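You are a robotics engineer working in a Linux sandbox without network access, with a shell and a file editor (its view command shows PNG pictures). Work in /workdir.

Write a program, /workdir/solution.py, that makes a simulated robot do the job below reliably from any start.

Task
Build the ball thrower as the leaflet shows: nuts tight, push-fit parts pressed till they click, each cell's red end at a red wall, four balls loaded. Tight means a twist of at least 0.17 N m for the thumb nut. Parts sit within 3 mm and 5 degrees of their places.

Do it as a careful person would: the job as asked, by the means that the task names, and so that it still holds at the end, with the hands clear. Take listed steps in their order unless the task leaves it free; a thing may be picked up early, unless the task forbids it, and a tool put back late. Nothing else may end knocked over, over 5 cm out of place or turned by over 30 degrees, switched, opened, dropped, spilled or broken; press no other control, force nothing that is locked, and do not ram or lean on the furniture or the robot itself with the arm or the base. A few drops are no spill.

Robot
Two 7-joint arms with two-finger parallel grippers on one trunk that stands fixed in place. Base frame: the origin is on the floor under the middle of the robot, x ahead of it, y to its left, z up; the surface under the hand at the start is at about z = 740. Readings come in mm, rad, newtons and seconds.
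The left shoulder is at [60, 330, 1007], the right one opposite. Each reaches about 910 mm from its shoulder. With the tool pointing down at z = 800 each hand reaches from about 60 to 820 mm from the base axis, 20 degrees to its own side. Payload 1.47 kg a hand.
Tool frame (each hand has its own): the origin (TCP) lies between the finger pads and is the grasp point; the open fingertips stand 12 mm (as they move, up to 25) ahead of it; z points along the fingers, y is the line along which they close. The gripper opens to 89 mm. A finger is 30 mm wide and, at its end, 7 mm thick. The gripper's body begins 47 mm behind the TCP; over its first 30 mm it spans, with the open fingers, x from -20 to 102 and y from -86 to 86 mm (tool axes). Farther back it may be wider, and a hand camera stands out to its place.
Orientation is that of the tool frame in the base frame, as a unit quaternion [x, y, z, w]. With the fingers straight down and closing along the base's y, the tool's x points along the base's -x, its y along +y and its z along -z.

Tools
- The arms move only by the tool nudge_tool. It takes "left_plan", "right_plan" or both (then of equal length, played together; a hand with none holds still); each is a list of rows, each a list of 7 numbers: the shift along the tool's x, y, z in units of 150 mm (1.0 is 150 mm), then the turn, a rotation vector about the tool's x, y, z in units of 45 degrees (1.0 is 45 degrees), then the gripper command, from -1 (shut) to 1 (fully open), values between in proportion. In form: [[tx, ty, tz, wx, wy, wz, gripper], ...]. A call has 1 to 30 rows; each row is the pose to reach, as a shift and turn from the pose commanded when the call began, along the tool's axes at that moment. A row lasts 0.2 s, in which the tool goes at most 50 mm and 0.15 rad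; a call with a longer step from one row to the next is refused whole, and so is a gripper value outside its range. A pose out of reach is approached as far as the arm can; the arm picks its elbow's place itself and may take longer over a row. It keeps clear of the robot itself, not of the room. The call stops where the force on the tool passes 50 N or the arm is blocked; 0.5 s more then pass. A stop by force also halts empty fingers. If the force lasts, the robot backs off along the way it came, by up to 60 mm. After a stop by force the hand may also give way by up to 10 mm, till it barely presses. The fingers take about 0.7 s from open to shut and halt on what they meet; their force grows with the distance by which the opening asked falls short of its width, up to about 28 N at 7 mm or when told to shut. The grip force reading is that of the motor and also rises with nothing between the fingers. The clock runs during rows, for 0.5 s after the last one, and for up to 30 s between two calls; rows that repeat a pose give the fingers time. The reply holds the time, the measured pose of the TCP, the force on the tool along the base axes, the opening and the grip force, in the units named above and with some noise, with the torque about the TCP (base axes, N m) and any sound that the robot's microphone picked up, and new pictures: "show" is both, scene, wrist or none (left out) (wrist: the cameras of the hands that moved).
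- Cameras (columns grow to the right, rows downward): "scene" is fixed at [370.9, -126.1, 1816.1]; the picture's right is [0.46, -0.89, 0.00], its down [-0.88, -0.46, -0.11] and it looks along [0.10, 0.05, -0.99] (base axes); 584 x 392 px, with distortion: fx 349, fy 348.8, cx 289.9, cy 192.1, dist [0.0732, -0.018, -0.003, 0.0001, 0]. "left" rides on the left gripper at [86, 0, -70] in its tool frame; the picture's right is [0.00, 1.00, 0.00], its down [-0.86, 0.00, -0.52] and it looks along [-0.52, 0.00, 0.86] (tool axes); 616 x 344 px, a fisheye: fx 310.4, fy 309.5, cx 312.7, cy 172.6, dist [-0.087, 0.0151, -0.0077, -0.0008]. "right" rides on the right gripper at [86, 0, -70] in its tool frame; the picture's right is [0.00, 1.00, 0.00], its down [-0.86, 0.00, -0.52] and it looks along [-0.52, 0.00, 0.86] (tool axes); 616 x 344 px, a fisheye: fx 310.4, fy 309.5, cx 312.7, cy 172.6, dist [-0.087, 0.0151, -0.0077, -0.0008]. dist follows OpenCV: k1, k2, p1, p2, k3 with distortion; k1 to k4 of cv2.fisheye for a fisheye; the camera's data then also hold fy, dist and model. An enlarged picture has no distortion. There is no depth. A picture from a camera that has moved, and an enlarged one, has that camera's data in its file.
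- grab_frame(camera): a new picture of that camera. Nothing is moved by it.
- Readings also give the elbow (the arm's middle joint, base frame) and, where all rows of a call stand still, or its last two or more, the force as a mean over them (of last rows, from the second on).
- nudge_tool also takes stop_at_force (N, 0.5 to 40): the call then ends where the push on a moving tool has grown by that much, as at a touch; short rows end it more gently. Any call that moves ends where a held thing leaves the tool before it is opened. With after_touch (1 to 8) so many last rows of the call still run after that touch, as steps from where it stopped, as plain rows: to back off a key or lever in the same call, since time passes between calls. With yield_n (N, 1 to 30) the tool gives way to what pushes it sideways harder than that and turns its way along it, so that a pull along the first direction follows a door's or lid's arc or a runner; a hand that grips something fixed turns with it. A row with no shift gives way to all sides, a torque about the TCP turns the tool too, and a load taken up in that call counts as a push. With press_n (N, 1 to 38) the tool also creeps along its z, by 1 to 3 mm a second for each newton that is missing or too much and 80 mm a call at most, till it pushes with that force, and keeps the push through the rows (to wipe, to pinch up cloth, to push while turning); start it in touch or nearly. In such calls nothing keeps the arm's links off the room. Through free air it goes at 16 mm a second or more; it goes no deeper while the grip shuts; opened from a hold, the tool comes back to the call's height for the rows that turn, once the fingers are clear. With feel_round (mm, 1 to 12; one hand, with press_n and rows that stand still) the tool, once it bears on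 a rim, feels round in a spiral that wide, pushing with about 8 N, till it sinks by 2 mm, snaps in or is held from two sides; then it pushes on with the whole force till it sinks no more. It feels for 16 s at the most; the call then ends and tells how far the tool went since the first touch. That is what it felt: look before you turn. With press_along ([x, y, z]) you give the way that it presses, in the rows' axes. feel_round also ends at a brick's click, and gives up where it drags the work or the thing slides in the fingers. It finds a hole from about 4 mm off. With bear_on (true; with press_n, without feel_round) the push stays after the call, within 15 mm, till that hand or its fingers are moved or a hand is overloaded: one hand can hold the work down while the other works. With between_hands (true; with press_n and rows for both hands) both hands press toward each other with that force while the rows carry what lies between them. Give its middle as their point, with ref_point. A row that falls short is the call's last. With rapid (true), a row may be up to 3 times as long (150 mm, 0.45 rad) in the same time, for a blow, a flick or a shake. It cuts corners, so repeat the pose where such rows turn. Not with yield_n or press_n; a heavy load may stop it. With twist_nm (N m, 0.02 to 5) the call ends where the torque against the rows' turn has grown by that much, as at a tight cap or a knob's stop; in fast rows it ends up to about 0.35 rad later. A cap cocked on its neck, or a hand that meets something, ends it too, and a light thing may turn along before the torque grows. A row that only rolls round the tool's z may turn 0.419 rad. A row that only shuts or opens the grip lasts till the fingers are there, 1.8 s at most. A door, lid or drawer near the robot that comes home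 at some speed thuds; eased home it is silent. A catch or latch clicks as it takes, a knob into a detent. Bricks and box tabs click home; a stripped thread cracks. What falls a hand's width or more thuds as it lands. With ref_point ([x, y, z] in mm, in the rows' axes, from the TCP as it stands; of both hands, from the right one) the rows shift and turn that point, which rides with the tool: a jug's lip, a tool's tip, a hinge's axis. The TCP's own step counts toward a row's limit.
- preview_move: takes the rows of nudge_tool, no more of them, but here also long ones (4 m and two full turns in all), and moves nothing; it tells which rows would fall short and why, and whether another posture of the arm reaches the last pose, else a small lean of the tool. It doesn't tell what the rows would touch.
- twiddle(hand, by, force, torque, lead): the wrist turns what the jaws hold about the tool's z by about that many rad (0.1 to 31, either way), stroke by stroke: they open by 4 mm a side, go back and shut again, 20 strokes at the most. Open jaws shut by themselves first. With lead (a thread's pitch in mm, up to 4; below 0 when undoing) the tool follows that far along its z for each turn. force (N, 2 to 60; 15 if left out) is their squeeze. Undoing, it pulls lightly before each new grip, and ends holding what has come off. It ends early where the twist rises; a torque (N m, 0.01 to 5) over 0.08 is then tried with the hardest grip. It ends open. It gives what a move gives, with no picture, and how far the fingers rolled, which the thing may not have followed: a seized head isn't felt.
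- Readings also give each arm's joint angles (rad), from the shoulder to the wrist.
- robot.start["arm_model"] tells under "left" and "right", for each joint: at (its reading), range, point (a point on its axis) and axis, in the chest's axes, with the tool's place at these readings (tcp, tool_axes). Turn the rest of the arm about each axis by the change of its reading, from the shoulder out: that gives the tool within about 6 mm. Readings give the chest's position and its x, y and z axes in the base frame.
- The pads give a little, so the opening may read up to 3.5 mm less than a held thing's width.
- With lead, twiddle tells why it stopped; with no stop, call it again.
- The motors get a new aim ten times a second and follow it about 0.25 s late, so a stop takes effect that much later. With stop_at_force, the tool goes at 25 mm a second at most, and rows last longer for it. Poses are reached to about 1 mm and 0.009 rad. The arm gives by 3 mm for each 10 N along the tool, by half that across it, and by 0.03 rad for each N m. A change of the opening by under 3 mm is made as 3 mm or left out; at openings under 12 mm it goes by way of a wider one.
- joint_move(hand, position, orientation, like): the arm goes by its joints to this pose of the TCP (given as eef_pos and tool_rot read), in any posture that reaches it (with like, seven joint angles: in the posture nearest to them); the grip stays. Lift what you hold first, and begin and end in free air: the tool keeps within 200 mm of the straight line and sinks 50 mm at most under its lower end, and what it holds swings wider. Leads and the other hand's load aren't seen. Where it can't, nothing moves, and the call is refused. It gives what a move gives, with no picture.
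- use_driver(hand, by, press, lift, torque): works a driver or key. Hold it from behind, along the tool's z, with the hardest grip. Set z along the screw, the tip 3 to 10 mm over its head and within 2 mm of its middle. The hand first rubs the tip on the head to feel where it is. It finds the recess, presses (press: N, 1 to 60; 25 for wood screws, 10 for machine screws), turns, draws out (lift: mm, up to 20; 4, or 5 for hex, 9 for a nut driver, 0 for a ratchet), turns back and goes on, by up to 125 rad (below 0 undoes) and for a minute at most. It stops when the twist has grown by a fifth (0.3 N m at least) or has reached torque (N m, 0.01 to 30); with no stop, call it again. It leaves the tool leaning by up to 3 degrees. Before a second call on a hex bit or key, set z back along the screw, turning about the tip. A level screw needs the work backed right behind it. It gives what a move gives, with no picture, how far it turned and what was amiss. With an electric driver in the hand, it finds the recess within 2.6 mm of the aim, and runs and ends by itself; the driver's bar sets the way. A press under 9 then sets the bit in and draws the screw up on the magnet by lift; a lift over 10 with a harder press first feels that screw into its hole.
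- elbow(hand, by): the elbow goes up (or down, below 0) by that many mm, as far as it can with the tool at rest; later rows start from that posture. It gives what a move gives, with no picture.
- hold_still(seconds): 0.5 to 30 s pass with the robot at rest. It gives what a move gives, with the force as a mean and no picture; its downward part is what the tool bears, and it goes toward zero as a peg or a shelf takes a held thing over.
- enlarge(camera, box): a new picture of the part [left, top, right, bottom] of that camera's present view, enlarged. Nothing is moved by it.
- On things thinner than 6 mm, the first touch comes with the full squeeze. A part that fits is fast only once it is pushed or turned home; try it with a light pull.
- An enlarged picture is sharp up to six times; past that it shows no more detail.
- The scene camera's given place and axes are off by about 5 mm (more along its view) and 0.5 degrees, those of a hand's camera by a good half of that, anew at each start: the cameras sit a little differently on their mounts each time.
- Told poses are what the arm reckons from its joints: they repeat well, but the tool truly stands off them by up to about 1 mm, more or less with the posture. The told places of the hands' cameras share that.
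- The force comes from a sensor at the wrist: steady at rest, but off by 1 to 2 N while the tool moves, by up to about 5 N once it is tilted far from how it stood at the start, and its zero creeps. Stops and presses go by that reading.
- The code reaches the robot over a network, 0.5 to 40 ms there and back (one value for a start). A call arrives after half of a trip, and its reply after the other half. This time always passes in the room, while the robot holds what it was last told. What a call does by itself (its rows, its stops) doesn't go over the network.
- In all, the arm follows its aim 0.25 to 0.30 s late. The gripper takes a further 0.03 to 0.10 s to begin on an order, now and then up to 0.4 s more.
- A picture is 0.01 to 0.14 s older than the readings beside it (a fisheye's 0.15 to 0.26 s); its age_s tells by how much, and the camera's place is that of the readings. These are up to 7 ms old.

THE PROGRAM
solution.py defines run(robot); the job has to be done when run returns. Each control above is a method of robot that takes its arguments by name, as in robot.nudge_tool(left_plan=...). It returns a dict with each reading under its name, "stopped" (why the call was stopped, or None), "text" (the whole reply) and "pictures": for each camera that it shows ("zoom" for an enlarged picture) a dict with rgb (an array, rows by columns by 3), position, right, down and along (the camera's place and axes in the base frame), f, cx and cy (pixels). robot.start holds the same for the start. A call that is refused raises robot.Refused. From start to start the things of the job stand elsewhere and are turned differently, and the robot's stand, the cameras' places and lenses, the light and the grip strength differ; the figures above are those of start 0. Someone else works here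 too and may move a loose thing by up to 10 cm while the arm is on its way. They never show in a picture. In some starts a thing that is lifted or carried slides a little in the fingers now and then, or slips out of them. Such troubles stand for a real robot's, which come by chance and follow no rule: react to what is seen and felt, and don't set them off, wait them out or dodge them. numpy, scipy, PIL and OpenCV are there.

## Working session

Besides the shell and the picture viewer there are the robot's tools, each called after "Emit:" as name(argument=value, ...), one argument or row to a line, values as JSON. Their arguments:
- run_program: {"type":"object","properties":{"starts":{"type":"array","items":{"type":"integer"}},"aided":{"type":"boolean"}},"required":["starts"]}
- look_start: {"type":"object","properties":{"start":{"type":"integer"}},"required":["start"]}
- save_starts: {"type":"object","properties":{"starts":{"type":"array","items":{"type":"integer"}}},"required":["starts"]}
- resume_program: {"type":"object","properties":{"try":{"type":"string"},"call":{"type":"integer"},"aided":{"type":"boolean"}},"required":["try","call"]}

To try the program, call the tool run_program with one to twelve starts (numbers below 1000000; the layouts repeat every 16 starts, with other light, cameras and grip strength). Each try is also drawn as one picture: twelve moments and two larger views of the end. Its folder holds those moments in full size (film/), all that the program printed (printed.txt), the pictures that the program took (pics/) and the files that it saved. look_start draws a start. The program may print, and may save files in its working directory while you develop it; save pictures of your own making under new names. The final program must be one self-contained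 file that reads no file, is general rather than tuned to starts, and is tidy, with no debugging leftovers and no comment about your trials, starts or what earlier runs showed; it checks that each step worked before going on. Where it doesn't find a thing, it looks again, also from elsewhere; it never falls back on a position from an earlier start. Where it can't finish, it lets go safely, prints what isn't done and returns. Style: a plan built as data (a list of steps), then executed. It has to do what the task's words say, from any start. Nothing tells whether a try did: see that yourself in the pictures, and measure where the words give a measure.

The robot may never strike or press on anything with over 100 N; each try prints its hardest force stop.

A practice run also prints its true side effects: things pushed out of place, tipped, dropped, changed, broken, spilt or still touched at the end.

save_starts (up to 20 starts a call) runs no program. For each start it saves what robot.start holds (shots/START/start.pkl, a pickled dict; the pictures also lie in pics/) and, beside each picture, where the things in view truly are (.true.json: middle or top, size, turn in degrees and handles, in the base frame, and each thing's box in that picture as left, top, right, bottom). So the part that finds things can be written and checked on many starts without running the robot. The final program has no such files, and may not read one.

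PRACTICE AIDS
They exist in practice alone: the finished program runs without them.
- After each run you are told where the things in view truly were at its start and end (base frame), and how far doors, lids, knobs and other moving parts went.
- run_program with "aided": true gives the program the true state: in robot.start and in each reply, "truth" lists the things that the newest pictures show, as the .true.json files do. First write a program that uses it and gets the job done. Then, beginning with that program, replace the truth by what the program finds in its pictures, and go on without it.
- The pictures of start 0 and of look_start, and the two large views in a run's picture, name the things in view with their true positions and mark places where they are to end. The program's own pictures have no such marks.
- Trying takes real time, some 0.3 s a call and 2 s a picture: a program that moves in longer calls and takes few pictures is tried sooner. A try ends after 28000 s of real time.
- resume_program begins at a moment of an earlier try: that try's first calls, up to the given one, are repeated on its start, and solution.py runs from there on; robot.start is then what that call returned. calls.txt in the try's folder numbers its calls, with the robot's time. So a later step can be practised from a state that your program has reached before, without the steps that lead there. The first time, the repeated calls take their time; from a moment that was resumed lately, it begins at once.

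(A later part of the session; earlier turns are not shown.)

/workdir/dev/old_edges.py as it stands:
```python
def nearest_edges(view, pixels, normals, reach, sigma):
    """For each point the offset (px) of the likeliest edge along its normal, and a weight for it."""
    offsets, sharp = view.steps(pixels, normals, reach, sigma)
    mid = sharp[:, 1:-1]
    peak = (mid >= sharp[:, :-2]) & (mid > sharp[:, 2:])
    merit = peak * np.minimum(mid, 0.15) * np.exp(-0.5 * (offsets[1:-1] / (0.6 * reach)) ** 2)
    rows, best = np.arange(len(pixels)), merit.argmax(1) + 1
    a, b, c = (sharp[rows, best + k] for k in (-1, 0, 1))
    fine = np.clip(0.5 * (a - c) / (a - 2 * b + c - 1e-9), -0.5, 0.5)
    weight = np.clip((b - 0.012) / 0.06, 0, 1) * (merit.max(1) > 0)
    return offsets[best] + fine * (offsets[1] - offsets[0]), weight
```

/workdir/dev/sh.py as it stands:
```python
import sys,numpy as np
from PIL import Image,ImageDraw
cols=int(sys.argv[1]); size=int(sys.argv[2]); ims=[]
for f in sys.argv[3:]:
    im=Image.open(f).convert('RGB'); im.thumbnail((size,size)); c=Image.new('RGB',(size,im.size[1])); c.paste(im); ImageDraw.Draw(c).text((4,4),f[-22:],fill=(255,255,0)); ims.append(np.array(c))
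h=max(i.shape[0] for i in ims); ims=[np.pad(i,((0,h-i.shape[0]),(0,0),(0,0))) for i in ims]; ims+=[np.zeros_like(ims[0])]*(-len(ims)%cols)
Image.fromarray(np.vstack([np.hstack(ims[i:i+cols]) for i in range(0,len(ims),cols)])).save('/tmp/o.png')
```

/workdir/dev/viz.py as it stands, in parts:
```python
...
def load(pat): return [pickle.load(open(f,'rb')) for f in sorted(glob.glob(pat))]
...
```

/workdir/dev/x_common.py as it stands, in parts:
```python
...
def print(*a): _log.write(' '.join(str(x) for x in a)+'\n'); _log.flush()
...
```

```bash
cd /workdir && for s in 64 112; do echo "#### $s"; grep  "cost\|relaxed\|final\|  b base\|TROUBLE\|slid\|heard\|after touch" runs/019_start$s/log.txt | sed 's/nudge_tool//; s/(right hand)//; s/(left hand)//; s/, .yield_n.: 1.5//; s/w [0-9.]* g [0-9.]* |//' | cut -c1-170; done; grep -B6 -A6 TROUBLE runs/019_start112/log.txt | cut -c1-330;  cd runs/019_start48; python3 ../../dev/sh.py 3 520 s00b.png s00t.png s00c.png s06b.png s07b.png s08d.png
```

```text
#### 64
cell right cost 3.949229727057136 lean 0.00011459665254114654
  b base [-0.46  1.42 -1.27 -0.02  0.14 -0.14] 0.36 held moved [-1.48  1.21  2.1 ] 0.58 | part-seat [ 1.76 -0.11 25.43] [-0.01 -1.62 -0.  ] w 18.2
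  slid to -1.3387281246453513 sgn -1
  after touch: off [ 1.74  0.67  3.7  -0.18 -0.17 -0.01]
   [29.9]  {} pos [527.5  30.2 796.2] F [ 0.7  1.3 10.3] M [-0.07  0.01 -0.01]  heard: snap
  relaxed: off [ 3.08 -1.37 -1.3  -0.1   0.08 -0.17] SNAPPED
  final base [ 0.06  0.26 -1.34  0.13  0.31  0.09] 0.53 part-seat [-0.22 -0.09  0.8 ] [ 0.21  1.63 -0.  ] 0.86
cell right cost 3.859806794346002 lean 0.00011459665254114654
  b base [-0.03  0.62 -0.44  0.3   0.22  0.21] 0.34 held moved [-2.27  0.9   1.97] 0.57 | part-seat [ 3.    2.05 23.76] [ 0.43 -1.68  0.  ] w 18.2
  slid to 3.3813967251163217 sgn 1
  after touch: off [ 2.6   0.05  2.59 -0.11 -0.31  0.1 ]
   [63.8]  {} pos [566.2  31.9 796. ] F [0.  0.4 7.6] M [ 0.02 -0.02  0.  ]  heard: snap
  relaxed: off [ 3.35 -1.38 -2.41 -0.36 -0.23  0.1 ] SNAPPED
  final base [ 0.97 -0.83 -1.17  0.32  0.24  0.01] 0.56 part-seat [-0.2  -0.04  0.74] [ 0.12  1.38 -0.  ] 0.86
control board right cost 4.599176052458485 lean 0.00011459665254114654
  b base [ 0.47  0.31 -0.78  0.22  0.4   0.04] 0.88 held moved [-0.03  0.98  0.67] 0.46 | part-seat [-0.42 -0.12 15.38] [-0.67  2.57 -0.27] w 30.1
  after touch: off [ 0.54  0.72  5.71 -0.01  0.21  0.25]
   [91.7]  {} pos [ 552.5 -125.7  796.6] F [-1.5 -0.6 20.6] M [0.42 0.37 0.02]  heard: snap
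   [93.2]  {'press_n': 1} pos [ 549.7 -126.7  798.4] F [1.9 0.8 3.4] M [ 0.06 -0.07 -0.05]  heard: pop
  relaxed: off [ 2.03 -2.93  1.31 -0.34  0.36  0.26] SNAPPED
  final base [ 1.11 -1.53 -0.67  0.2   0.41 -0.7 ] 0.88 part-seat [ 0.21 -0.24  1.6 ] [0.23 0.19 0.21] 0.44
knob right cost 3.980945733638331 lean 0.00011459665254114654
  b base [-0.12  0.01 -0.32  0.27  0.47 -0.03] 0.89 held moved [-0.47  1.33  0.18] 0.59 | part-seat [-0.19  1.32 22.05] [ 0.05 -0.57 -0.  ] w 18.2
  after touch: off [-0.02  0.08  2.05  0.19  0.    0.01]
   [121.8]  {} pos [ 550.5 -137.7  813.1] F [-0.8 -0.6 15.9] M [-0.03  0.06  0.01]  heard: snap
  relaxed: off [ 1.74 -1.75  1.05 -0.3   0.16  0.33] SNAPPED
  final base [-0.29 -1.07 -0.35  0.24  0.45 -0.48] 0.89 part-seat [ 0.21 -0.41  1.27] [-0.56 -0.46  0.  ] 0.55
servo right cost 3.3631707647295324 lean 0.00011459665254114654
  b base [ 0.57 -0.32 -1.64  0.13  0.31 -0.05] 0.44 held moved [-1.44  0.97  1.12] 0.5 | part-seat [ 0.22  2.05 19.03] [ 1.12 -0.16 -0.34] w 12.2
  after touch: off [ 0.18 -0.43  8.81  0.1  -0.23  0.03]
   [146.2]  {} pos [569.9 -47.1 835.3] F [-0.4 -1.4 15.6] M [-0.22  0.13  0.02]  heard: snap
  relaxed: off [ 1.75 -2.95  1.71 -0.14  0.01  0.02] SNAPPED
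  final base [ 1.17 -2.02  0.98  0.65 -0.74 -0.25] 0.43 part-seat [-0.01 -0.19 -0.04] [-0.35  1.39  0.43] 0.61
feeder left cost 4.193618100425483 lean 0.00011459665254114654
  b base [ 0.32 -0.67 -0.07  0.11  0.02  0.34] 0.48 held moved [ 0.02  0.62 -0.14] 0.57 | part-seat [-0.51  1.05 18.75] [ 0.04 -0.05 -0.13] w 54.1
  after touch: off [ 0.39 -0.06  9.66 -0.04 -0.03  0.13]
   [177.5]  {} pos [512.8 -50.7 868.1] F [ 1.1 -0.4 18.3] M [-0.07  0.02  0.01]  heard: snap
  relaxed: off [-2.03 -3.55 -1.04  0.2   0.22  0.13] SNAPPED
  final base [-1.87 -3.26  0.18  0.19 -0.05  0.25] 0.36 part-seat [-0.09  0.05  0.45] [ 0.21  0.16 -0.16] 0.64
tube left cost 5.12420923125902 lean 0.00011459665254114654
  b base [ 1.26 -0.52  0.96 -0.09 -0.29 -0.11] 0.56 held moved [ 0.35 -0.74  0.1 ] 0.67 | part-seat [ 0.18  1.18 17.43] [ 0.26 -0.41  0.  ] w 57.6
  after touch: off [ 0.03  0.03  1.83  0.09  0.04 -0.11]
   [205.4]  {} pos [510.1 -48.3 981.1] F [ 0.6 -1.  18.1] M [ 0.03 -0.09 -0.01]  heard: snap
  relaxed: off [-0.9  -2.36  0.03  0.93  0.03  0.  ] SNAPPED
  final base [ 0.32 -1.04  0.97 -0.21 -0.32 -0.11] 0.52 part-seat [ 0.1  -0.39  0.62] [-0.1  -0.56  0.  ] 0.72
ball left cost 4.743612328252863 lean 0.00011459665254114654
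  b base [-0.22 -0.06  0.77  0.06 -0.11 -0.01] 0.56 held moved [-2.58  0.77  2.13] 0.27 | part-seat [-1.27 -0.08  5.39] [ 0.12 -0.18 -0.  ] w 32.6
ball left cost 4.954680400826279 lean 0.00011459665254114654
  b base [-0.07 -0.    0.91  0.03 -0.21 -0.02] 0.54 held moved [-2.87  1.07  1.92] 0.27 | part-seat [-1.53  0.89  5.54] [ 0.08 -0.14  0.  ] w 33.3
#### 112
cell right cost 3.9487669624844495 lean 0.00011459665254114654
  b base [ 0.82  2.31 -1.28  0.27  0.2   0.26] 0.43 held moved [-2.09  0.89  2.01] 0.51 | part-seat [ 1.61  0.64 25.47] [ 0.18 -1.46 -0.  ] w 18.4
  slid to -0.5440042834095201 sgn -1
  after touch: off [ 1.45  0.12  4.01 -0.36 -0.    0.09]
   [31.8]  {} pos [527.6  30.6 795.7] F [ 0.   0.4 11.9] M [-0.09  0.01 -0.03]  heard: snap
  relaxed: off [ 2.21 -1.4  -0.99 -0.12  0.08  0.01] SNAPPED
  final base [ 1.45  1.36 -1.24  0.25  0.1   0.49] 0.5 part-seat [-0.85 -0.1   1.74] [0.46 2.19 0.  ] 0.83
cell right cost 3.855573890731288 lean 0.00011459665254114654
TROUBLE the right hand did not arrive (stopped in row 4 : the held thing left the tool; the commanded pose is now the measured one)
control board right cost 4.602801354952171 lean 0.00011459665254114654
  b base [ 0.29 -0.88 -1.05  0.45  0.24  0.04] 0.77 held moved [-0.27  1.18  2.06] 0.49 | part-seat [ 0.22  1.95 14.23] [-0.41  4.26 -0.11] w 30.0
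  after touch: off [-0.37  1.2   5.64  0.18  0.03  0.17]
  relaxed: off [ 2.32 -1.91 -0.06 -0.8   0.34  0.04] NO SNAP
  final base [ 0.43 -1.97 -0.99  0.34  0.31 -0.32] 0.87 part-seat [ 0.42 -0.2   0.81] [-0.42  0.19  0.19] 0.38
knob right cost 3.8733300842393126 lean 0.00011459665254114654
  b base [-0.51 -0.13 -0.35  0.44  0.42  0.04] 0.81 held moved [-0.06  1.12  0.35] 0.58 | part-seat [ 0.06  0.97 21.18] [-1.16 -0.38  0.  ] w 18.4
  after touch: off [ 0.1   0.81 10.1   0.18 -0.07 -0.  ]
   [99.5]  {} pos [ 551.9 -136.1  813.6] F [-0.7 -1.7 15. ] M [ 0.07 -0.05  0.  ]  heard: snap / stops so far: 1, the hardest at 50 N
  relaxed: off [ 1.78 -2.74  0.5  -0.22  0.01  0.16] SNAPPED
  final base [-0.02 -1.57 -0.73  0.38  0.34 -0.59] 0.86 part-seat [ 0.14 -0.33  1.24] [-0.35 -0.08  0.  ] 0.55
servo right cost 3.3620572166953466 lean 0.00011459665254114654
  b base [ 0.19 -0.03 -1.03  0.24  0.32  0.03] 0.39 held moved [-1.44  1.61  0.78] 0.42 | part-seat [ 1.01  2.78 16.99] [ 0.61 -0.81  0.58] w 12.0
  after touch: off [ 0.3   1.72  8.83  0.26  0.41 -0.09]
   [123.8]  {} pos [571.6 -46.8 834.6] F [-0.4 -0.6 15.2] M [-0.2  -0.05  0.01]  heard: snap / stops so far: 1, the hardest at 50 N
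  relaxed: off [ 1.93 -1.51  1.13 -0.39  0.41 -0.09] SNAPPED
  final base [ 0.14 -1.23  1.    0.66 -0.04 -0.32] 0.39 part-seat [-0.25 -0.1  -0.37] [ 0.07  0.59 -0.11] 0.57
feeder left cost 4.197697254561733 lean 0.00011459665254114654
  b base [-1.8  -2.6  -0.17 -0.05  0.2   0.25] 0.49 held moved [0.48 0.22 0.3 ] 0.61 | part-seat [ 2.09  2.41 18.51] [-0.19 -0.56  0.28] w 54.0
  after touch: off [ 0.71  0.57  1.79 -0.02  0.08  0.21]
  relaxed: off [-3.04 -2.07 -3.21  0.87  0.33  0.05] NO SNAP
  final base [-2.32 -2.65 -0.37 -0.08  0.22  0.2 ] 0.45 part-seat [-0.2  -0.06  1.85] [0.08 0.06 0.49] 0.68
tube left cost 5.116097083862085 lean 0.00011459665254114654
  b base [ 0.08 -0.    0.2  -0.24  0.11 -0.07] 0.55 held moved [ 0.06 -0.64  0.06] 0.67 | part-seat [-0.77 -1.49 18.22] [-0.07 -0.27 -0.  ] w 57.6
  after touch: off [ 0.56  0.59  3.43 -0.38  0.09 -0.  ]
   [186.0]  {} pos [513.3 -48.2 979.3] F [ 1.9 -1.4 16.8] M [-0.02 -0.08 -0.01]  heard: snap, snap / stops so far: 1, the hardest at 50 N
  relaxed: off [-0.4  -2.49 -0.37  0.71  0.03 -0.11] SNAPPED
  final base [-0.63 -0.48  0.15 -0.18  0.16 -0.01] 0.53 part-seat [-0.07 -0.07  0.81] [-0.04 -0.33  0.  ] 0.81
ball left cost 4.7675100304425335 lean 0.00011459665254114654
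  b base [ 0.09  0.24  0.24 -0.07  0.1  -0.  ] 0.61 held moved [-0.85  0.27  1.72] 0.26 | part-seat [-1.91 -1.44  7.18] [-0.09 -0.09 -0.  ] w 31.6
ball left cost 4.97861094699995 lean 0.00011459665254114654
  b base [ 0.33  0.19  0.23 -0.16  0.05 -0.01] 0.6 held moved [-0.02 -0.66  0.86] 0.29 | part-seat [ 0.01 -0.19  8.45] [-0.26 -0.07  0.  ] w 33.2
=== step 1 after call 27 t=36.1 left sw 0.7 el [ -64.3  346.1 1277. ] q [ 0.12 -0.61 -0.02  2.47 -0.01  1.28 -2.25] right sw 8.0 el [ 231.1 -236.1 1232. ] q [ 0.44  0.54  0.25  1.74 -0.14  0.86 -0.85]
cell right cost 3.855573890731288 lean 0.00011459665254114654
 lying [ 1.12  1.28  0.26 -0.3   0.08 -0.  ] 0.73
   [43.9] nudge_tool {'stop_at_force': 6} pos [ 469.7 -378.9  775.6] F [0.  0.2 0.7] M [-0.03 -0.02  0.  ] w 32.8 g 0.0 | 
 width 18.4 F [-0.6  0.3  1. ] held [-0.04  0.   19.62] t 44.8
   [46.2] nudge_tool {} pos [ 485.1 -311.5  835.2] F [-0.2 -0.2  0.4] M [ 0.03 -0.04  0.  ] w 0.0 g 22.7 | stopped in row 4 (right hand): the held thing left the tool; the commanded pose is now the measured one
TROUBLE the right hand did not arrive (stopped in row 4 (right hand): the held thing left the tool; the commanded pose is now the measured one)
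  real 12
=== step 2 after call 33 t=46.2 left sw 0.7 el [ -64.3  346.1 1277. ] q [ 0.12 -0.61 -0.02  2.47 -0.01  1.28 -2.25] right sw 0.3 el [ 132.  -328.  1295.9] q [-0.02  0.07  0.07  2.38 -0.02  0.7  -1.54]
control board right cost 4.602801354952171 lean 0.00011459665254114654
 lying [ 0.65  1.58 -0.58 -0.01  0.48  0.07] 0.46
   [52.6] nudge_tool {'stop_at_force': 6} pos [ 538.  -302.7  779.3] F [ 0.3 -0.3  0.4] M [0.04 0.04 0.  ] w 44.4 g 0.1 | 
 width 30.0 F [0.1 0.  0.3] held [ 0.08  0.   31.49] t 53.8
```

View /tmp/o.png

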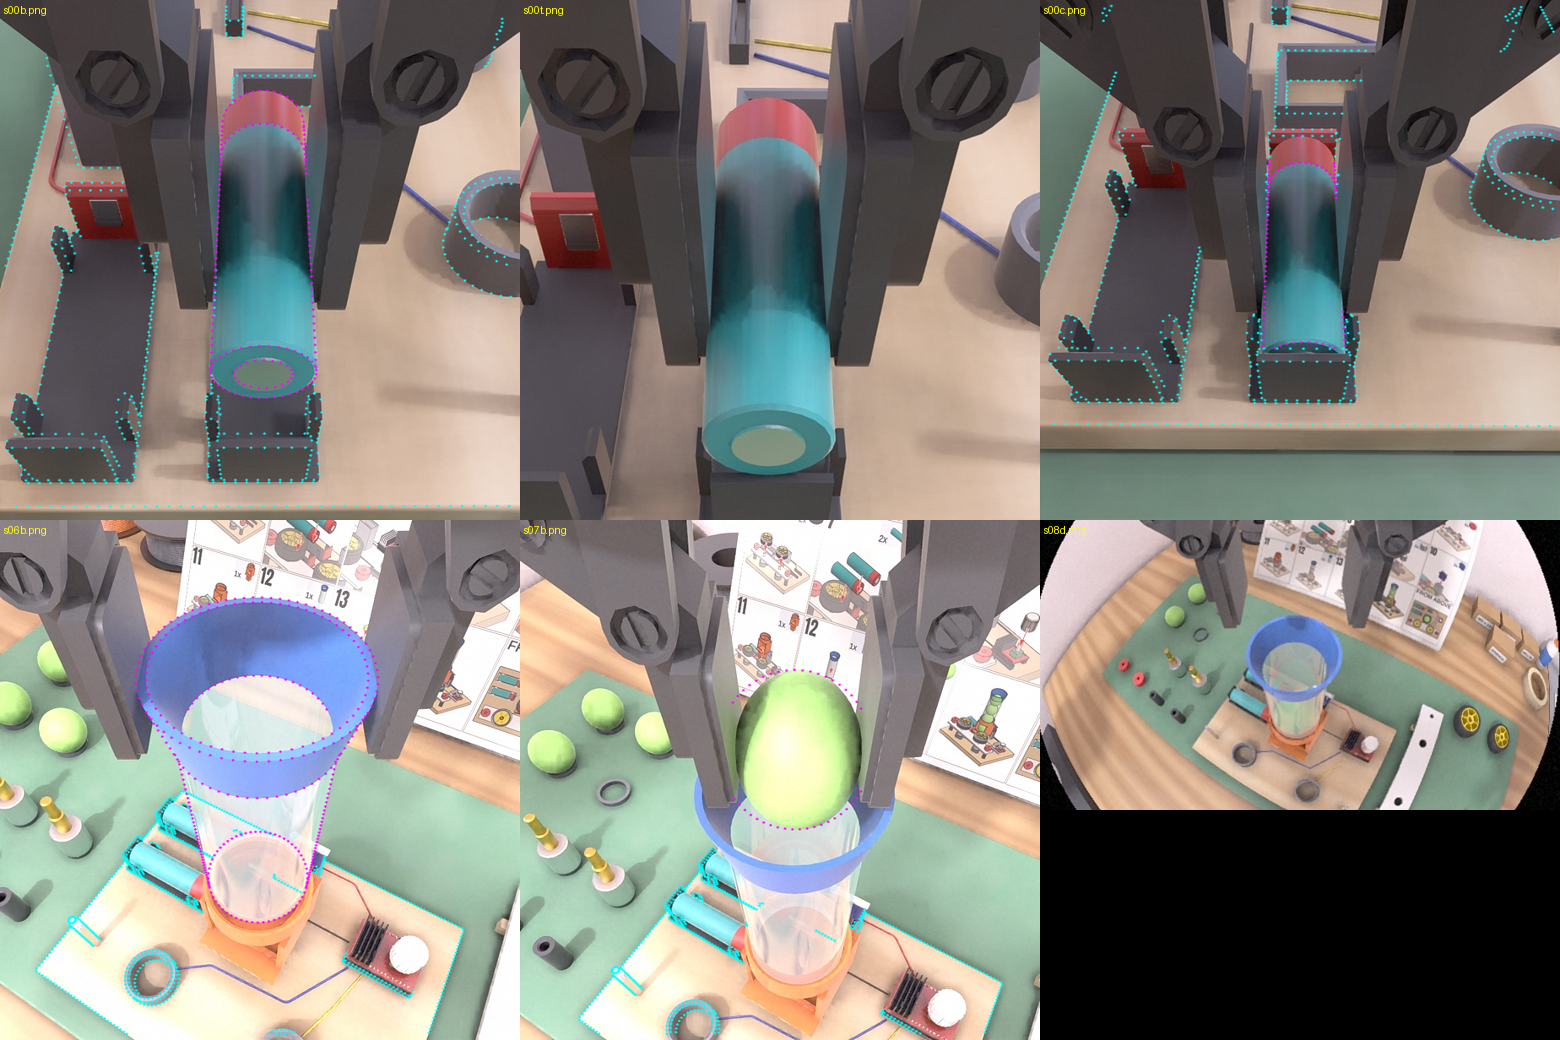

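```bash
cd /workdir && grep -A22 "^control board" runs/019_start112/log.txt | sed 's/nudge_tool//; s/(right hand)//' | cut -c1-260; cd runs/019_start112;  python3 ../../dev/sh.py 2 616 s01x.png film/02*
```

```text
control board right cost 4.602801354952171 lean 0.00011459665254114654
 lying [ 0.65  1.58 -0.58 -0.01  0.48  0.07] 0.46
   [52.6]  {'stop_at_force': 6} pos [ 538.  -302.7  779.3] F [ 0.3 -0.3  0.4] M [0.04 0.04 0.  ] w 44.4 g 0.1 | 
 width 30.0 F [0.1 0.  0.3] held [ 0.08  0.   31.49] t 53.8
  b base [ 0.29 -0.88 -1.05  0.45  0.24  0.04] 0.77 held moved [-0.27  1.18  2.06] 0.49 | part-seat [ 0.22  1.95 14.23] [-0.41  4.26 -0.11] w 30.0
  above: off [-0.37  1.2   8.94  0.18  0.03  0.17]
   [60.1]  {'stop_at_force': 4} pos [ 554.5 -122.8  804. ] F [ 0.1 -0.3  0.7] M [-0.02  0.03  0.01] w 30.0 g 27.5 | stopped in row 5 : touch
  after touch: off [-0.37  1.2   5.64  0.18  0.03  0.17]
   [60.8]  {} pos [ 554.2 -123.   803.9] F [ 1.4 -0.9  2.5] M [ 0.   -0.04 -0.01] w 30.0 g 28.0 | 
  after step: off [-0.18  0.89  5.54 -0.08  0.11 -0.15]
   [61.6]  {} pos [ 554.1 -123.   803.7] F [-0.3 -1.2  4.7] M [0.06 0.08 0.02] w 30.0 g 27.8 | 
  after step: off [-0.18  0.79  5.34  0.08  0.12 -0.32]
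   [62.4]  {} pos [ 554.2 -123.3  803.1] F [-0.3 -0.6  5.7] M [0.09 0.11 0.01] w 30.0 g 27.9 | 
  after step: off [ 0.12  0.88  4.74 -0.    0.2  -0.31]
   [63.2]  {} pos [ 554.1 -123.5  802.9] F [ 0.1 -0.7  7.4] M [0.13 0.11 0.  ] w 30.0 g 27.4 | 
  after step: off [ 0.32  0.77  4.54 -0.08  0.28 -0.31]
   [64.0]  {} pos [ 554.2 -123.6  802.8] F [-1.4 -1.5 10.9] M [0.18 0.2  0.04] w 30.0 g 28.1 | 
  after step: off [ 0.42  0.87  4.44 -0.09  0.44 -0.39]
   [64.7]  {} pos [ 554.1 -123.6  802.8] F [-0.8 -1.8 12.4] M [0.19 0.2  0.04] w 30.0 g 27.9 | 
  after step: off [ 0.42  0.77  4.44 -0.17  0.52 -0.3 ]
   [65.5]  {} pos [ 554.1 -123.6  802.8] F [-1.6 -2.3 14.1] M [0.21 0.22 0.06] w 30.0 g 28.3 | 
  after step: off [ 0.42  0.77  4.44 -0.17  0.68 -0.38]
   [66.3]  {} pos [ 554.1 -123.7  802.7] F [-2.  -1.5 15.4] M [0.26 0.25 0.05] w 30.0 g 28.0 | 
```

View /tmp/o.png

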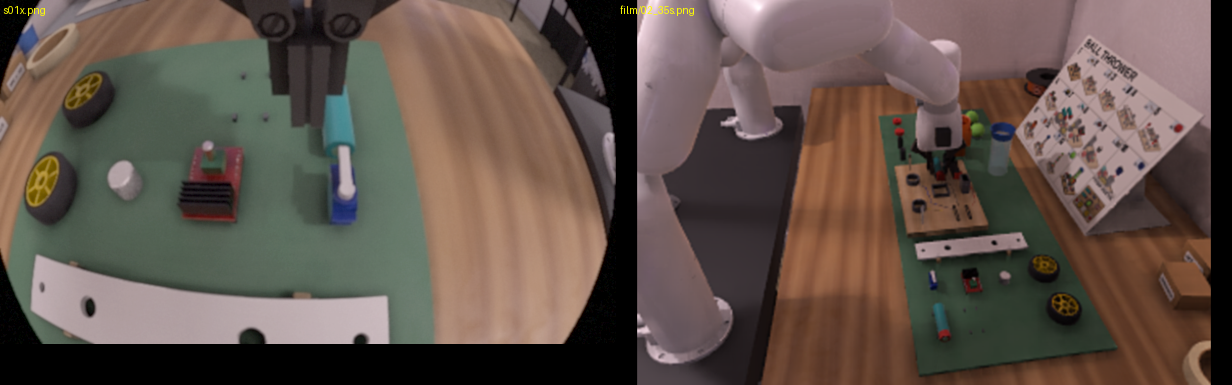

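```bash
cd /workdir && grep -n "50 N" runs/019_start112/log.txt | head -2 | cut -c1-400;  grep -B9 -m1 "50 N" runs/019_start112/log.txt | sed 's/nudge_tool//; s/(right hand)//' | cut -c1-330; grep -B8 -A3 "pop" runs/019_start64/log.txt | cut -c1-200
```

```text
80:   [69.8] nudge_tool {} pos [ 551.7 -125.6  798. ] F [-0.9 -0.4  1.4] M [ 0.03  0.08 -0.03] w 30.0 g 27.7 | stops so far: 1, the hardest at 50 N / stopped in row 1 (right hand): the force on the tool passed its limit at 50 N (the readings are from after the stop); the commanded pose is now the measured one
82:   [70.5] nudge_tool {} pos [ 551.7 -125.7  797.8] F [-5.  -2.9 12. ] M [0.06 0.34 0.  ] w 30.0 g 27.9 | stops so far: 1, the hardest at 50 N
  after step: off [ 0.42  0.77  4.44 -0.17  0.68 -0.38]
   [66.3]  {} pos [ 554.1 -123.7  802.7] F [-2.  -1.5 15.4] M [0.26 0.25 0.05] w 30.0 g 28.0 | 
  after step: off [ 0.52  0.76  4.34 -0.17  0.68 -0.38]
   [67.1]  {} pos [ 553.9 -124.1  802.6] F [-1.9 -2.4 17.7] M [0.27 0.22 0.07] w 30.0 g 28.7 | 
  after step: off [ 0.91  0.55  4.24 -0.34  0.68 -0.38]
   [67.8]  {} pos [ 553.8 -124.6  800.7] F [ 0.9 -1.4 15.3] M [ 0.14  0.14 -0.01] w 30.0 g 28.0 | 
  after step: off [ 1.4   0.43  2.34 -0.57  0.43 -0.13]
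   [68.8]  {} pos [ 553.6 -124.6  800.5] F [-2.  -2.  20.8] M [ 0.03  0.1  -0.02] w 30.0 g 27.2 | 
  after step: off [ 1.4   0.23  2.14 -0.65  0.35 -0.13]
   [69.8]  {} pos [ 551.7 -125.6  798. ] F [-0.9 -0.4  1.4] M [ 0.03  0.08 -0.03] w 30.0 g 27.7 | stops so far: 1, the hardest at 50 N / stopped in row 1 : the force on the tool passed its limit at 50 N (the readings are from after the stop); the commanded pose is now the measured one
   [89.4] nudge_tool {} pos [ 552.3 -125.3  797.4] F [-2.5 -1.5 16.3] M [0.1  0.13 0.06] w 30.1 g 26.8 | 
  after step: off [ 0.71 -0.29  0.31 -0.34  0.53  0.26]
   [90.1] nudge_tool {} pos [ 552.2 -125.3  797.4] F [-1.  -1.1 17. ] M [0.15 0.14 0.04] w 30.1 g 27.0 | 
  after step: off [ 0.71 -0.39  0.31 -0.59  0.76  0.26]
   [90.9] nudge_tool {} pos [ 552.4 -125.   797.3] F [-1.8 -0.9 19.6] M [0.2  0.17 0.03] w 30.1 g 27.1 | 
  after step: off [ 0.41 -0.18  0.21 -0.67  0.84  0.26]
   [91.7] nudge_tool {} pos [ 552.5 -125.7  796.6] F [-1.5 -0.6 20.6] M [0.42 0.37 0.02] w 30.1 g 27.1 | heard: snap
  after step: off [ 1.12 -0.1  -0.49 -0.27  1.58  0.42]
   [93.2] nudge_tool {'press_n': 1} pos [ 549.7 -126.7  798.4] F [1.9 0.8 3.4] M [ 0.06 -0.07 -0.05] w 30.1 g 26.7 | heard: pop
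  relaxed: off [ 2.03 -2.93  1.31 -0.34  0.36  0.26] SNAPPED
  c base [ 0.78 -1.68 -1.01  0.2   0.18 -0.79] 0.7 held moved [ 0.05 -0.47  1.12] 0.51 | part-seat [ 1.04 -0.06  0.14] [0.12 3.13 0.53] w 30.1
  final base [ 1.11 -1.53 -0.67  0.2   0.41 -0.7 ] 0.88 part-seat [ 0.21 -0.24  1.6 ] [0.23 0.19 0.21] 0.44
```

```bash
cd /workdir && cat dev/x4.py dev/core.py dev/colours.py; ls runs/014_start1/pics | head -60 | tr '\n' ' '; python3 - <<'E'
import json
for s in list(range(16))+[16,32,48,64]:
    t=json.load(open(f'shots/{s}/pics/000_scene.true.json'))
    k=[k for k in t if isinstance(t[k],list)][0] if isinstance(t,dict) else None
    if s==0: print(t.keys() if isinstance(t,dict) else '', str(t)[:400])
E
```

```text
def run(robot):
    b=Builder(robot); b.things=[]; arm=b.arms[0]
    def say(n,g=None): print(f"{n:14s} t {arm.readings['time_s']:.1f}",posture(arm),arm.pose.p,round(lean_and_yaw(arm.pose.R)[1]),*( ['like',arm.upright_angles(g)] if g else []))
    def sw(n,g): arm.swing(g); say(n,g)
    arm=b.arms[1]; sw('park right',Pose((380,-330,1000),down(-45)))
    arm=b.arms[0]; say('start')
    A=Pose((460,50,960),down(0)); sw('A',A)
    arm.go(A.shifted(-70*Z)); say('low')
    for i in range(3):
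        arm.roll(arm.roll_room()[0]); say('roll back')
        arm.roll(arm.roll_room()[1],sink=1); say('roll fwd')
    sw('swing back',Pose(arm.aim.p,down(290)))
    arm.roll(arm.roll_room()[1],sink=1); say('roll fwd')
    sw('swing back',Pose(arm.aim.p,down(290)))
    sw('left',Pose((450,300,900),down(90)))
    arm.go(*arm.sweep(arm.aim,Pose((465,-145,900),down(30)))); say('carry')
    for i in range(2):
        arm.roll(arm.roll_room()[0]); say('roll back')
        arm.roll(arm.roll_room()[1],sink=1); say('roll fwd')
    sw('park',Pose((380,300,1000),down(45)))
    sw('lean',Pose((450,150,930),down(90,40)))
    arm.go(*arm.sweep(arm.aim,Pose((465,0,930),down(120,-40)))); say('carry')
    sw('park',Pose((380,300,1000),down(45)))
    try: sw('far',Pose((900,0,1000),down(45)))
    except robot.Refused as e: print('refused',e)
import glob,os
for _f in sorted(glob.glob('/workdir/src/[0-9]*.py')): exec(compile(open(_f).read(),_f,'exec'))
exec(open('/workdir/dev/old_edges.py').read())
from measure import *
SH={n:globals()[n+'_shape']() for n in 'base motor spacer plate nut wheel cell board knob servo feeder tube ball'.split()}
LAY=[('base',0,0,0,0),('plate',170,35.5,10,90),('motor',-170,5.5,0,0),('motor',-230,5.5,0,0),('spacer',-170,-59,0,0),('spacer',-225,-59,0,0),('nut',-289,-54,0,0),('nut',-349,-54,0,0),
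('wheel',245,155.5,0,0),('wheel',335,155.5,0,0),('cell',330,0.4,9.2,0),('cell',330,-54.6,9.2,0),('board',255,15.3,0,0),('knob',255,77.3,0,0),('servo',245,-54.6,0,0),('feeder',-175.3,84.5,0,0),('tube',-86.4,164,0,0)]+[('ball',x,y,20,0) for x in(-250,-320) for y in (85,155)]
def truth(i):
    T={}
    for c in ['scene','left','right']:
        for t in json.load(open(f'/workdir/shots/{i%16}/pics/000_{c}.true.json'))['things']: T.setdefault(t['name'],set()).add(tuple(t['centre']))
    b=np.array(list(T['thrower base'])[0]); b[2]=748
    w=np.mean(list(T['flywheel']),0); n=np.mean(list(T['thumb nut']),0); d=w-n
    yaw=np.degrees(np.arctan2(d[1],d[0])-np.arctan2(155.5+54,290+319))
    O=Pose(b,turn(Z,yaw))
    return [(n,O*Pose((x,y,z),turn(Z,a)@(turn(Y,90) if n=='cell' else np.eye(3)))) for n,x,y,z,a in LAY]
NAMES='ANY WOOD GREY DARK WHITE RED ORANGE YELLOW LIME TEAL BLUE MAT'.split()
if __name__=='__main__':
  np.set_printoptions(precision=2,suppress=True,linewidth=200)
  allc={}
  for i in range(16):
    d=pickle.load(open(f'/workdir/shots/{i}/start.pkl','rb')); tr=truth(i); th=[(SH[n],p) for n,p in tr]
    for c in ('left','right'):
        v=View(d['pictures'][c]); row={}
        tool=Pose(d[c+'_eef_pos'],Rotation.from_quat(d[c+'_tool_rot']).as_matrix())
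        for (n,p) in tr:
            s=SH[n]; k=np.arange(0,len(s.points),max(1,len(s.points)//1500)); P=p(s.points[k]); N=s.normals[k]@p.R.T
            ok=(N*unit(v.camera.p-P)).sum(1)>0.5; uv=v.project(P); ok&=v.within(uv)&(np.linalg.norm(uv-v.centre,axis=1)<230)
            if not ok.any(): continue
            ok[ok]=~hidden(P[ok],v.camera.p,th+[(hand_shape(88.8,False),tool)])
            for col in set(s.colours[k][ok])-{0}:
                m=ok&(s.colours[k]==col)
                if m.sum()>30: q=uv[m].round().astype(int); row[(NAMES[col],n)]=np.median(v.rgb[q[:,1],q[:,0]],0)
        uv=v.project(tr[0][1](np.array([[x,y,0] for x in range(-300,300,20) for y in (-100,110,120,190)]))); q=uv[v.within(uv)].round().astype(int)
        mat=np.median(v.rgb[q[:,1],q[:,0]],0); row['MAT','']=mat
        if i%4==0: print(i,c,'mat',mat,'white',row.get(('WHITE','plate')),'wood',row.get(('WOOD','base')))
        for k,x in row.items(): allc.setdefault(k,[]).append(np.r_[x,x/mat])
  for k,x in sorted(allc.items()):
    x=np.array(x); L=np.log((x[:,:3]+8)/(x[:,:3]/x[:,3:]+8)); f=np.c_[L[:,0]-L[:,1],L[:,2]-L[:,1],np.log((x[:,:3].max(1)+8)/((x[:,:3]/x[:,3:]).max(1)+8))]
    print(k,len(x),'rgb',np.median(x[:,:3],0),'rel',f.mean(0),'sd',f.std(0))
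000_left.json 000_left.png 000_right.json 000_right.png 000_scene.json 000_scene.png dict_keys(['time_s', 'things']) {'time_s': 0.0, 'things': [{'name': 'thrower base', 'centre': [514.0, -47.0, 781.0], 'size': [240.0, 170.0, 65.0], 'yaw': -88.0, 'tilt': 0, 'foot_top_z': [748.0, 813.0], 'box': [239, 141, 335, 218]}, {'name': 'clamp plate', 'centre': [554.0, -216.0, 760.0], 'size': [218.0, 42.0, 5.0], 'yaw': 2.0, 'tilt': 0, 'foot_top_z': [758.0, 763.0], 'box': [327, 161, 363, 212]}, {'name': 'motor', 'centre': [51
```

```bash
cd /workdir && python3 - <<'E'
import json
print([[t['foot_top_z'][0] for t in json.load(open(f'shots/{s}/pics/000_scene.true.json'))['things'] if 'base' in t['name']] for s in list(range(16))])
E
python3 dev/sh.py 4 400 $(for s in 1 2 3 4 5 6 7 8 9 13 64 96; do echo shots/$s/pics/000_left.png shots/$s/pics/000_right.png; done)
```

```text
[[748.0], [748.0], [748.0], [748.0], [748.0], [748.0], [748.0], [748.0], [748.0], [748.0], [748.0], [748.0], [748.0], [748.0], [748.0], [748.0]]
```

View /tmp/o.png

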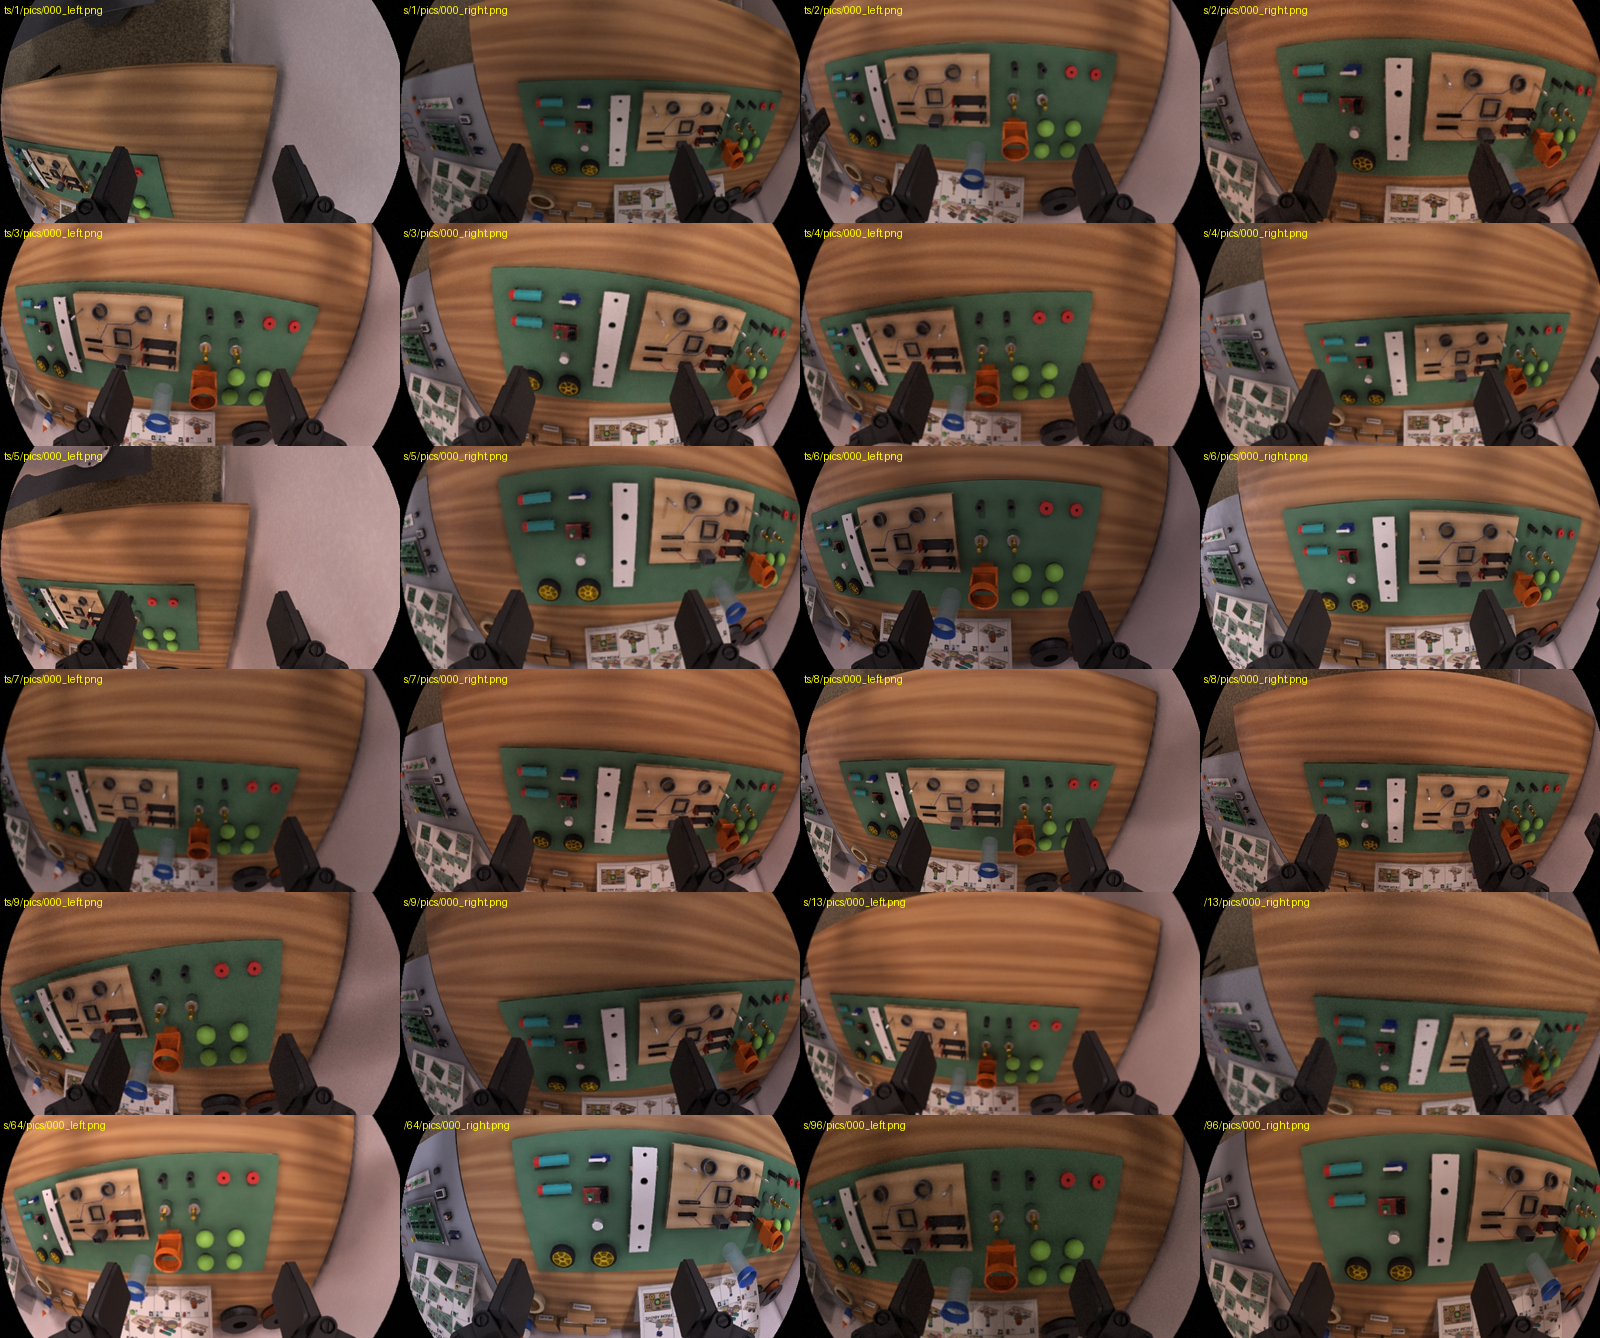

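```bash
cd /workdir && python3 - <<'E'
import glob,json,numpy as np,cv2
for r in ['019_start48','019_start96']:
  fs=sorted(glob.glob(f'runs/{r}/pics/*.png')); 
  for f in fs[:3]+fs[3:40:3]:
    im=cv2.imread(f)[...,::-1].astype(float); L=np.log(im+8); a=L[...,0]-L[...,1]; b=L[...,2]-L[...,1]
    m=(a<-0.08)&(a>-0.7)&(b>-0.55)&(b<0.02)
    print(f[-14:],im.shape[:2],round(m.mean(),2),np.median(im[m],0), np.round([np.median(a[m]),np.median(b[m])],2))
E
cat runs/019_start48/pics/$(ls runs/019_start48/pics | grep zoom.json | head -1)
```

```text
s/000_left.png (344, 616) 0.18 [ 93. 126. 103.] [-0.28 -0.19]
/000_right.png (344, 616) 0.22 [53. 74. 63.] [-0.3  -0.14]
/000_scene.png (392, 584) 0.11 [69. 92. 74.] [-0.25 -0.19]
s/005_zoom.png (616, 616) 0.67 [ 80. 112.  98.] [-0.3  -0.12]
s/021_zoom.png (616, 616) 0.16 [73. 97. 83.] [-0.26 -0.14]
s/032_zoom.png (616, 616) 0.24 [68. 92. 78.] [-0.27 -0.15]
s/046_zoom.png (616, 616) 0.29 [74. 98. 84.] [-0.26 -0.15]
s/060_zoom.png (616, 616) 0.15 [60. 80. 69.] [-0.27 -0.13]
s/071_zoom.png (616, 616) 0.17 [63. 85. 73.] [-0.27 -0.14]
s/083_zoom.png (616, 616) 0.72 [ 94. 130. 114.] [-0.3  -0.12]
s/097_zoom.png (616, 616) 0.27 [ 76. 103.  88.] [-0.27 -0.15]
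s/115_zoom.png (616, 616) 0.16 [127. 169. 139.] [-0.27 -0.19]
s/125_zoom.png (616, 616) 0.26 [140. 188. 153.] [-0.27 -0.19]
s/141_zoom.png (616, 616) 0.73 [119. 162. 130.] [-0.29 -0.21]
s/152_zoom.png (616, 616) 0.68 [115. 154. 125.] [-0.28 -0.21]
s/000_left.png (344, 616) 0.24 [43. 55. 40.] [-0.22 -0.28]
/000_right.png (344, 616) 0.26 [56. 68. 50.] [-0.17 -0.28]
/000_scene.png (392, 584) 0.06 [56. 68. 49.] [-0.16 -0.29]
s/005_zoom.png (616, 616) 0.72 [ 84. 102.  77.] [-0.17 -0.27]
s/021_zoom.png (616, 616) 0.18 [81. 94. 69.] [-0.13 -0.27]
s/032_zoom.png (616, 616) 0.3 [69. 84. 63.] [-0.14 -0.28]
s/046_zoom.png (616, 616) 0.35 [78. 94. 73.] [-0.14 -0.28]
s/060_zoom.png (616, 616) 0.13 [73. 84. 61.] [-0.14 -0.28]
s/071_zoom.png (616, 616) 0.16 [68. 80. 58.] [-0.14 -0.28]
s/083_zoom.png (616, 616) 0.7 [ 96. 115.  87.] [-0.17 -0.27]
s/097_zoom.png (616, 616) 0.26 [78. 90. 66.] [-0.13 -0.29]
s/115_zoom.png (616, 616) 0.16 [72. 91. 68.] [-0.2  -0.28]
s/125_zoom.png (616, 616) 0.24 [66. 84. 62.] [-0.2  -0.28]
s/142_zoom.png (616, 616) 0.69 [59. 77. 55.] [-0.22 -0.3 ]
s/153_zoom.png (616, 616) 0.65 [61. 78. 57.] [-0.22 -0.29]
{"position": [520.5, -289.2, 875.6], "right": [0.9996, 0.0287, 0.0052], "down": [0.0218, -0.8525, 0.5223], "along": [0.0193, -0.5219, -0.8528], "f": 1021.1, "cx": 335.4, "cy": 241.2, "age_s": 0.204}
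```

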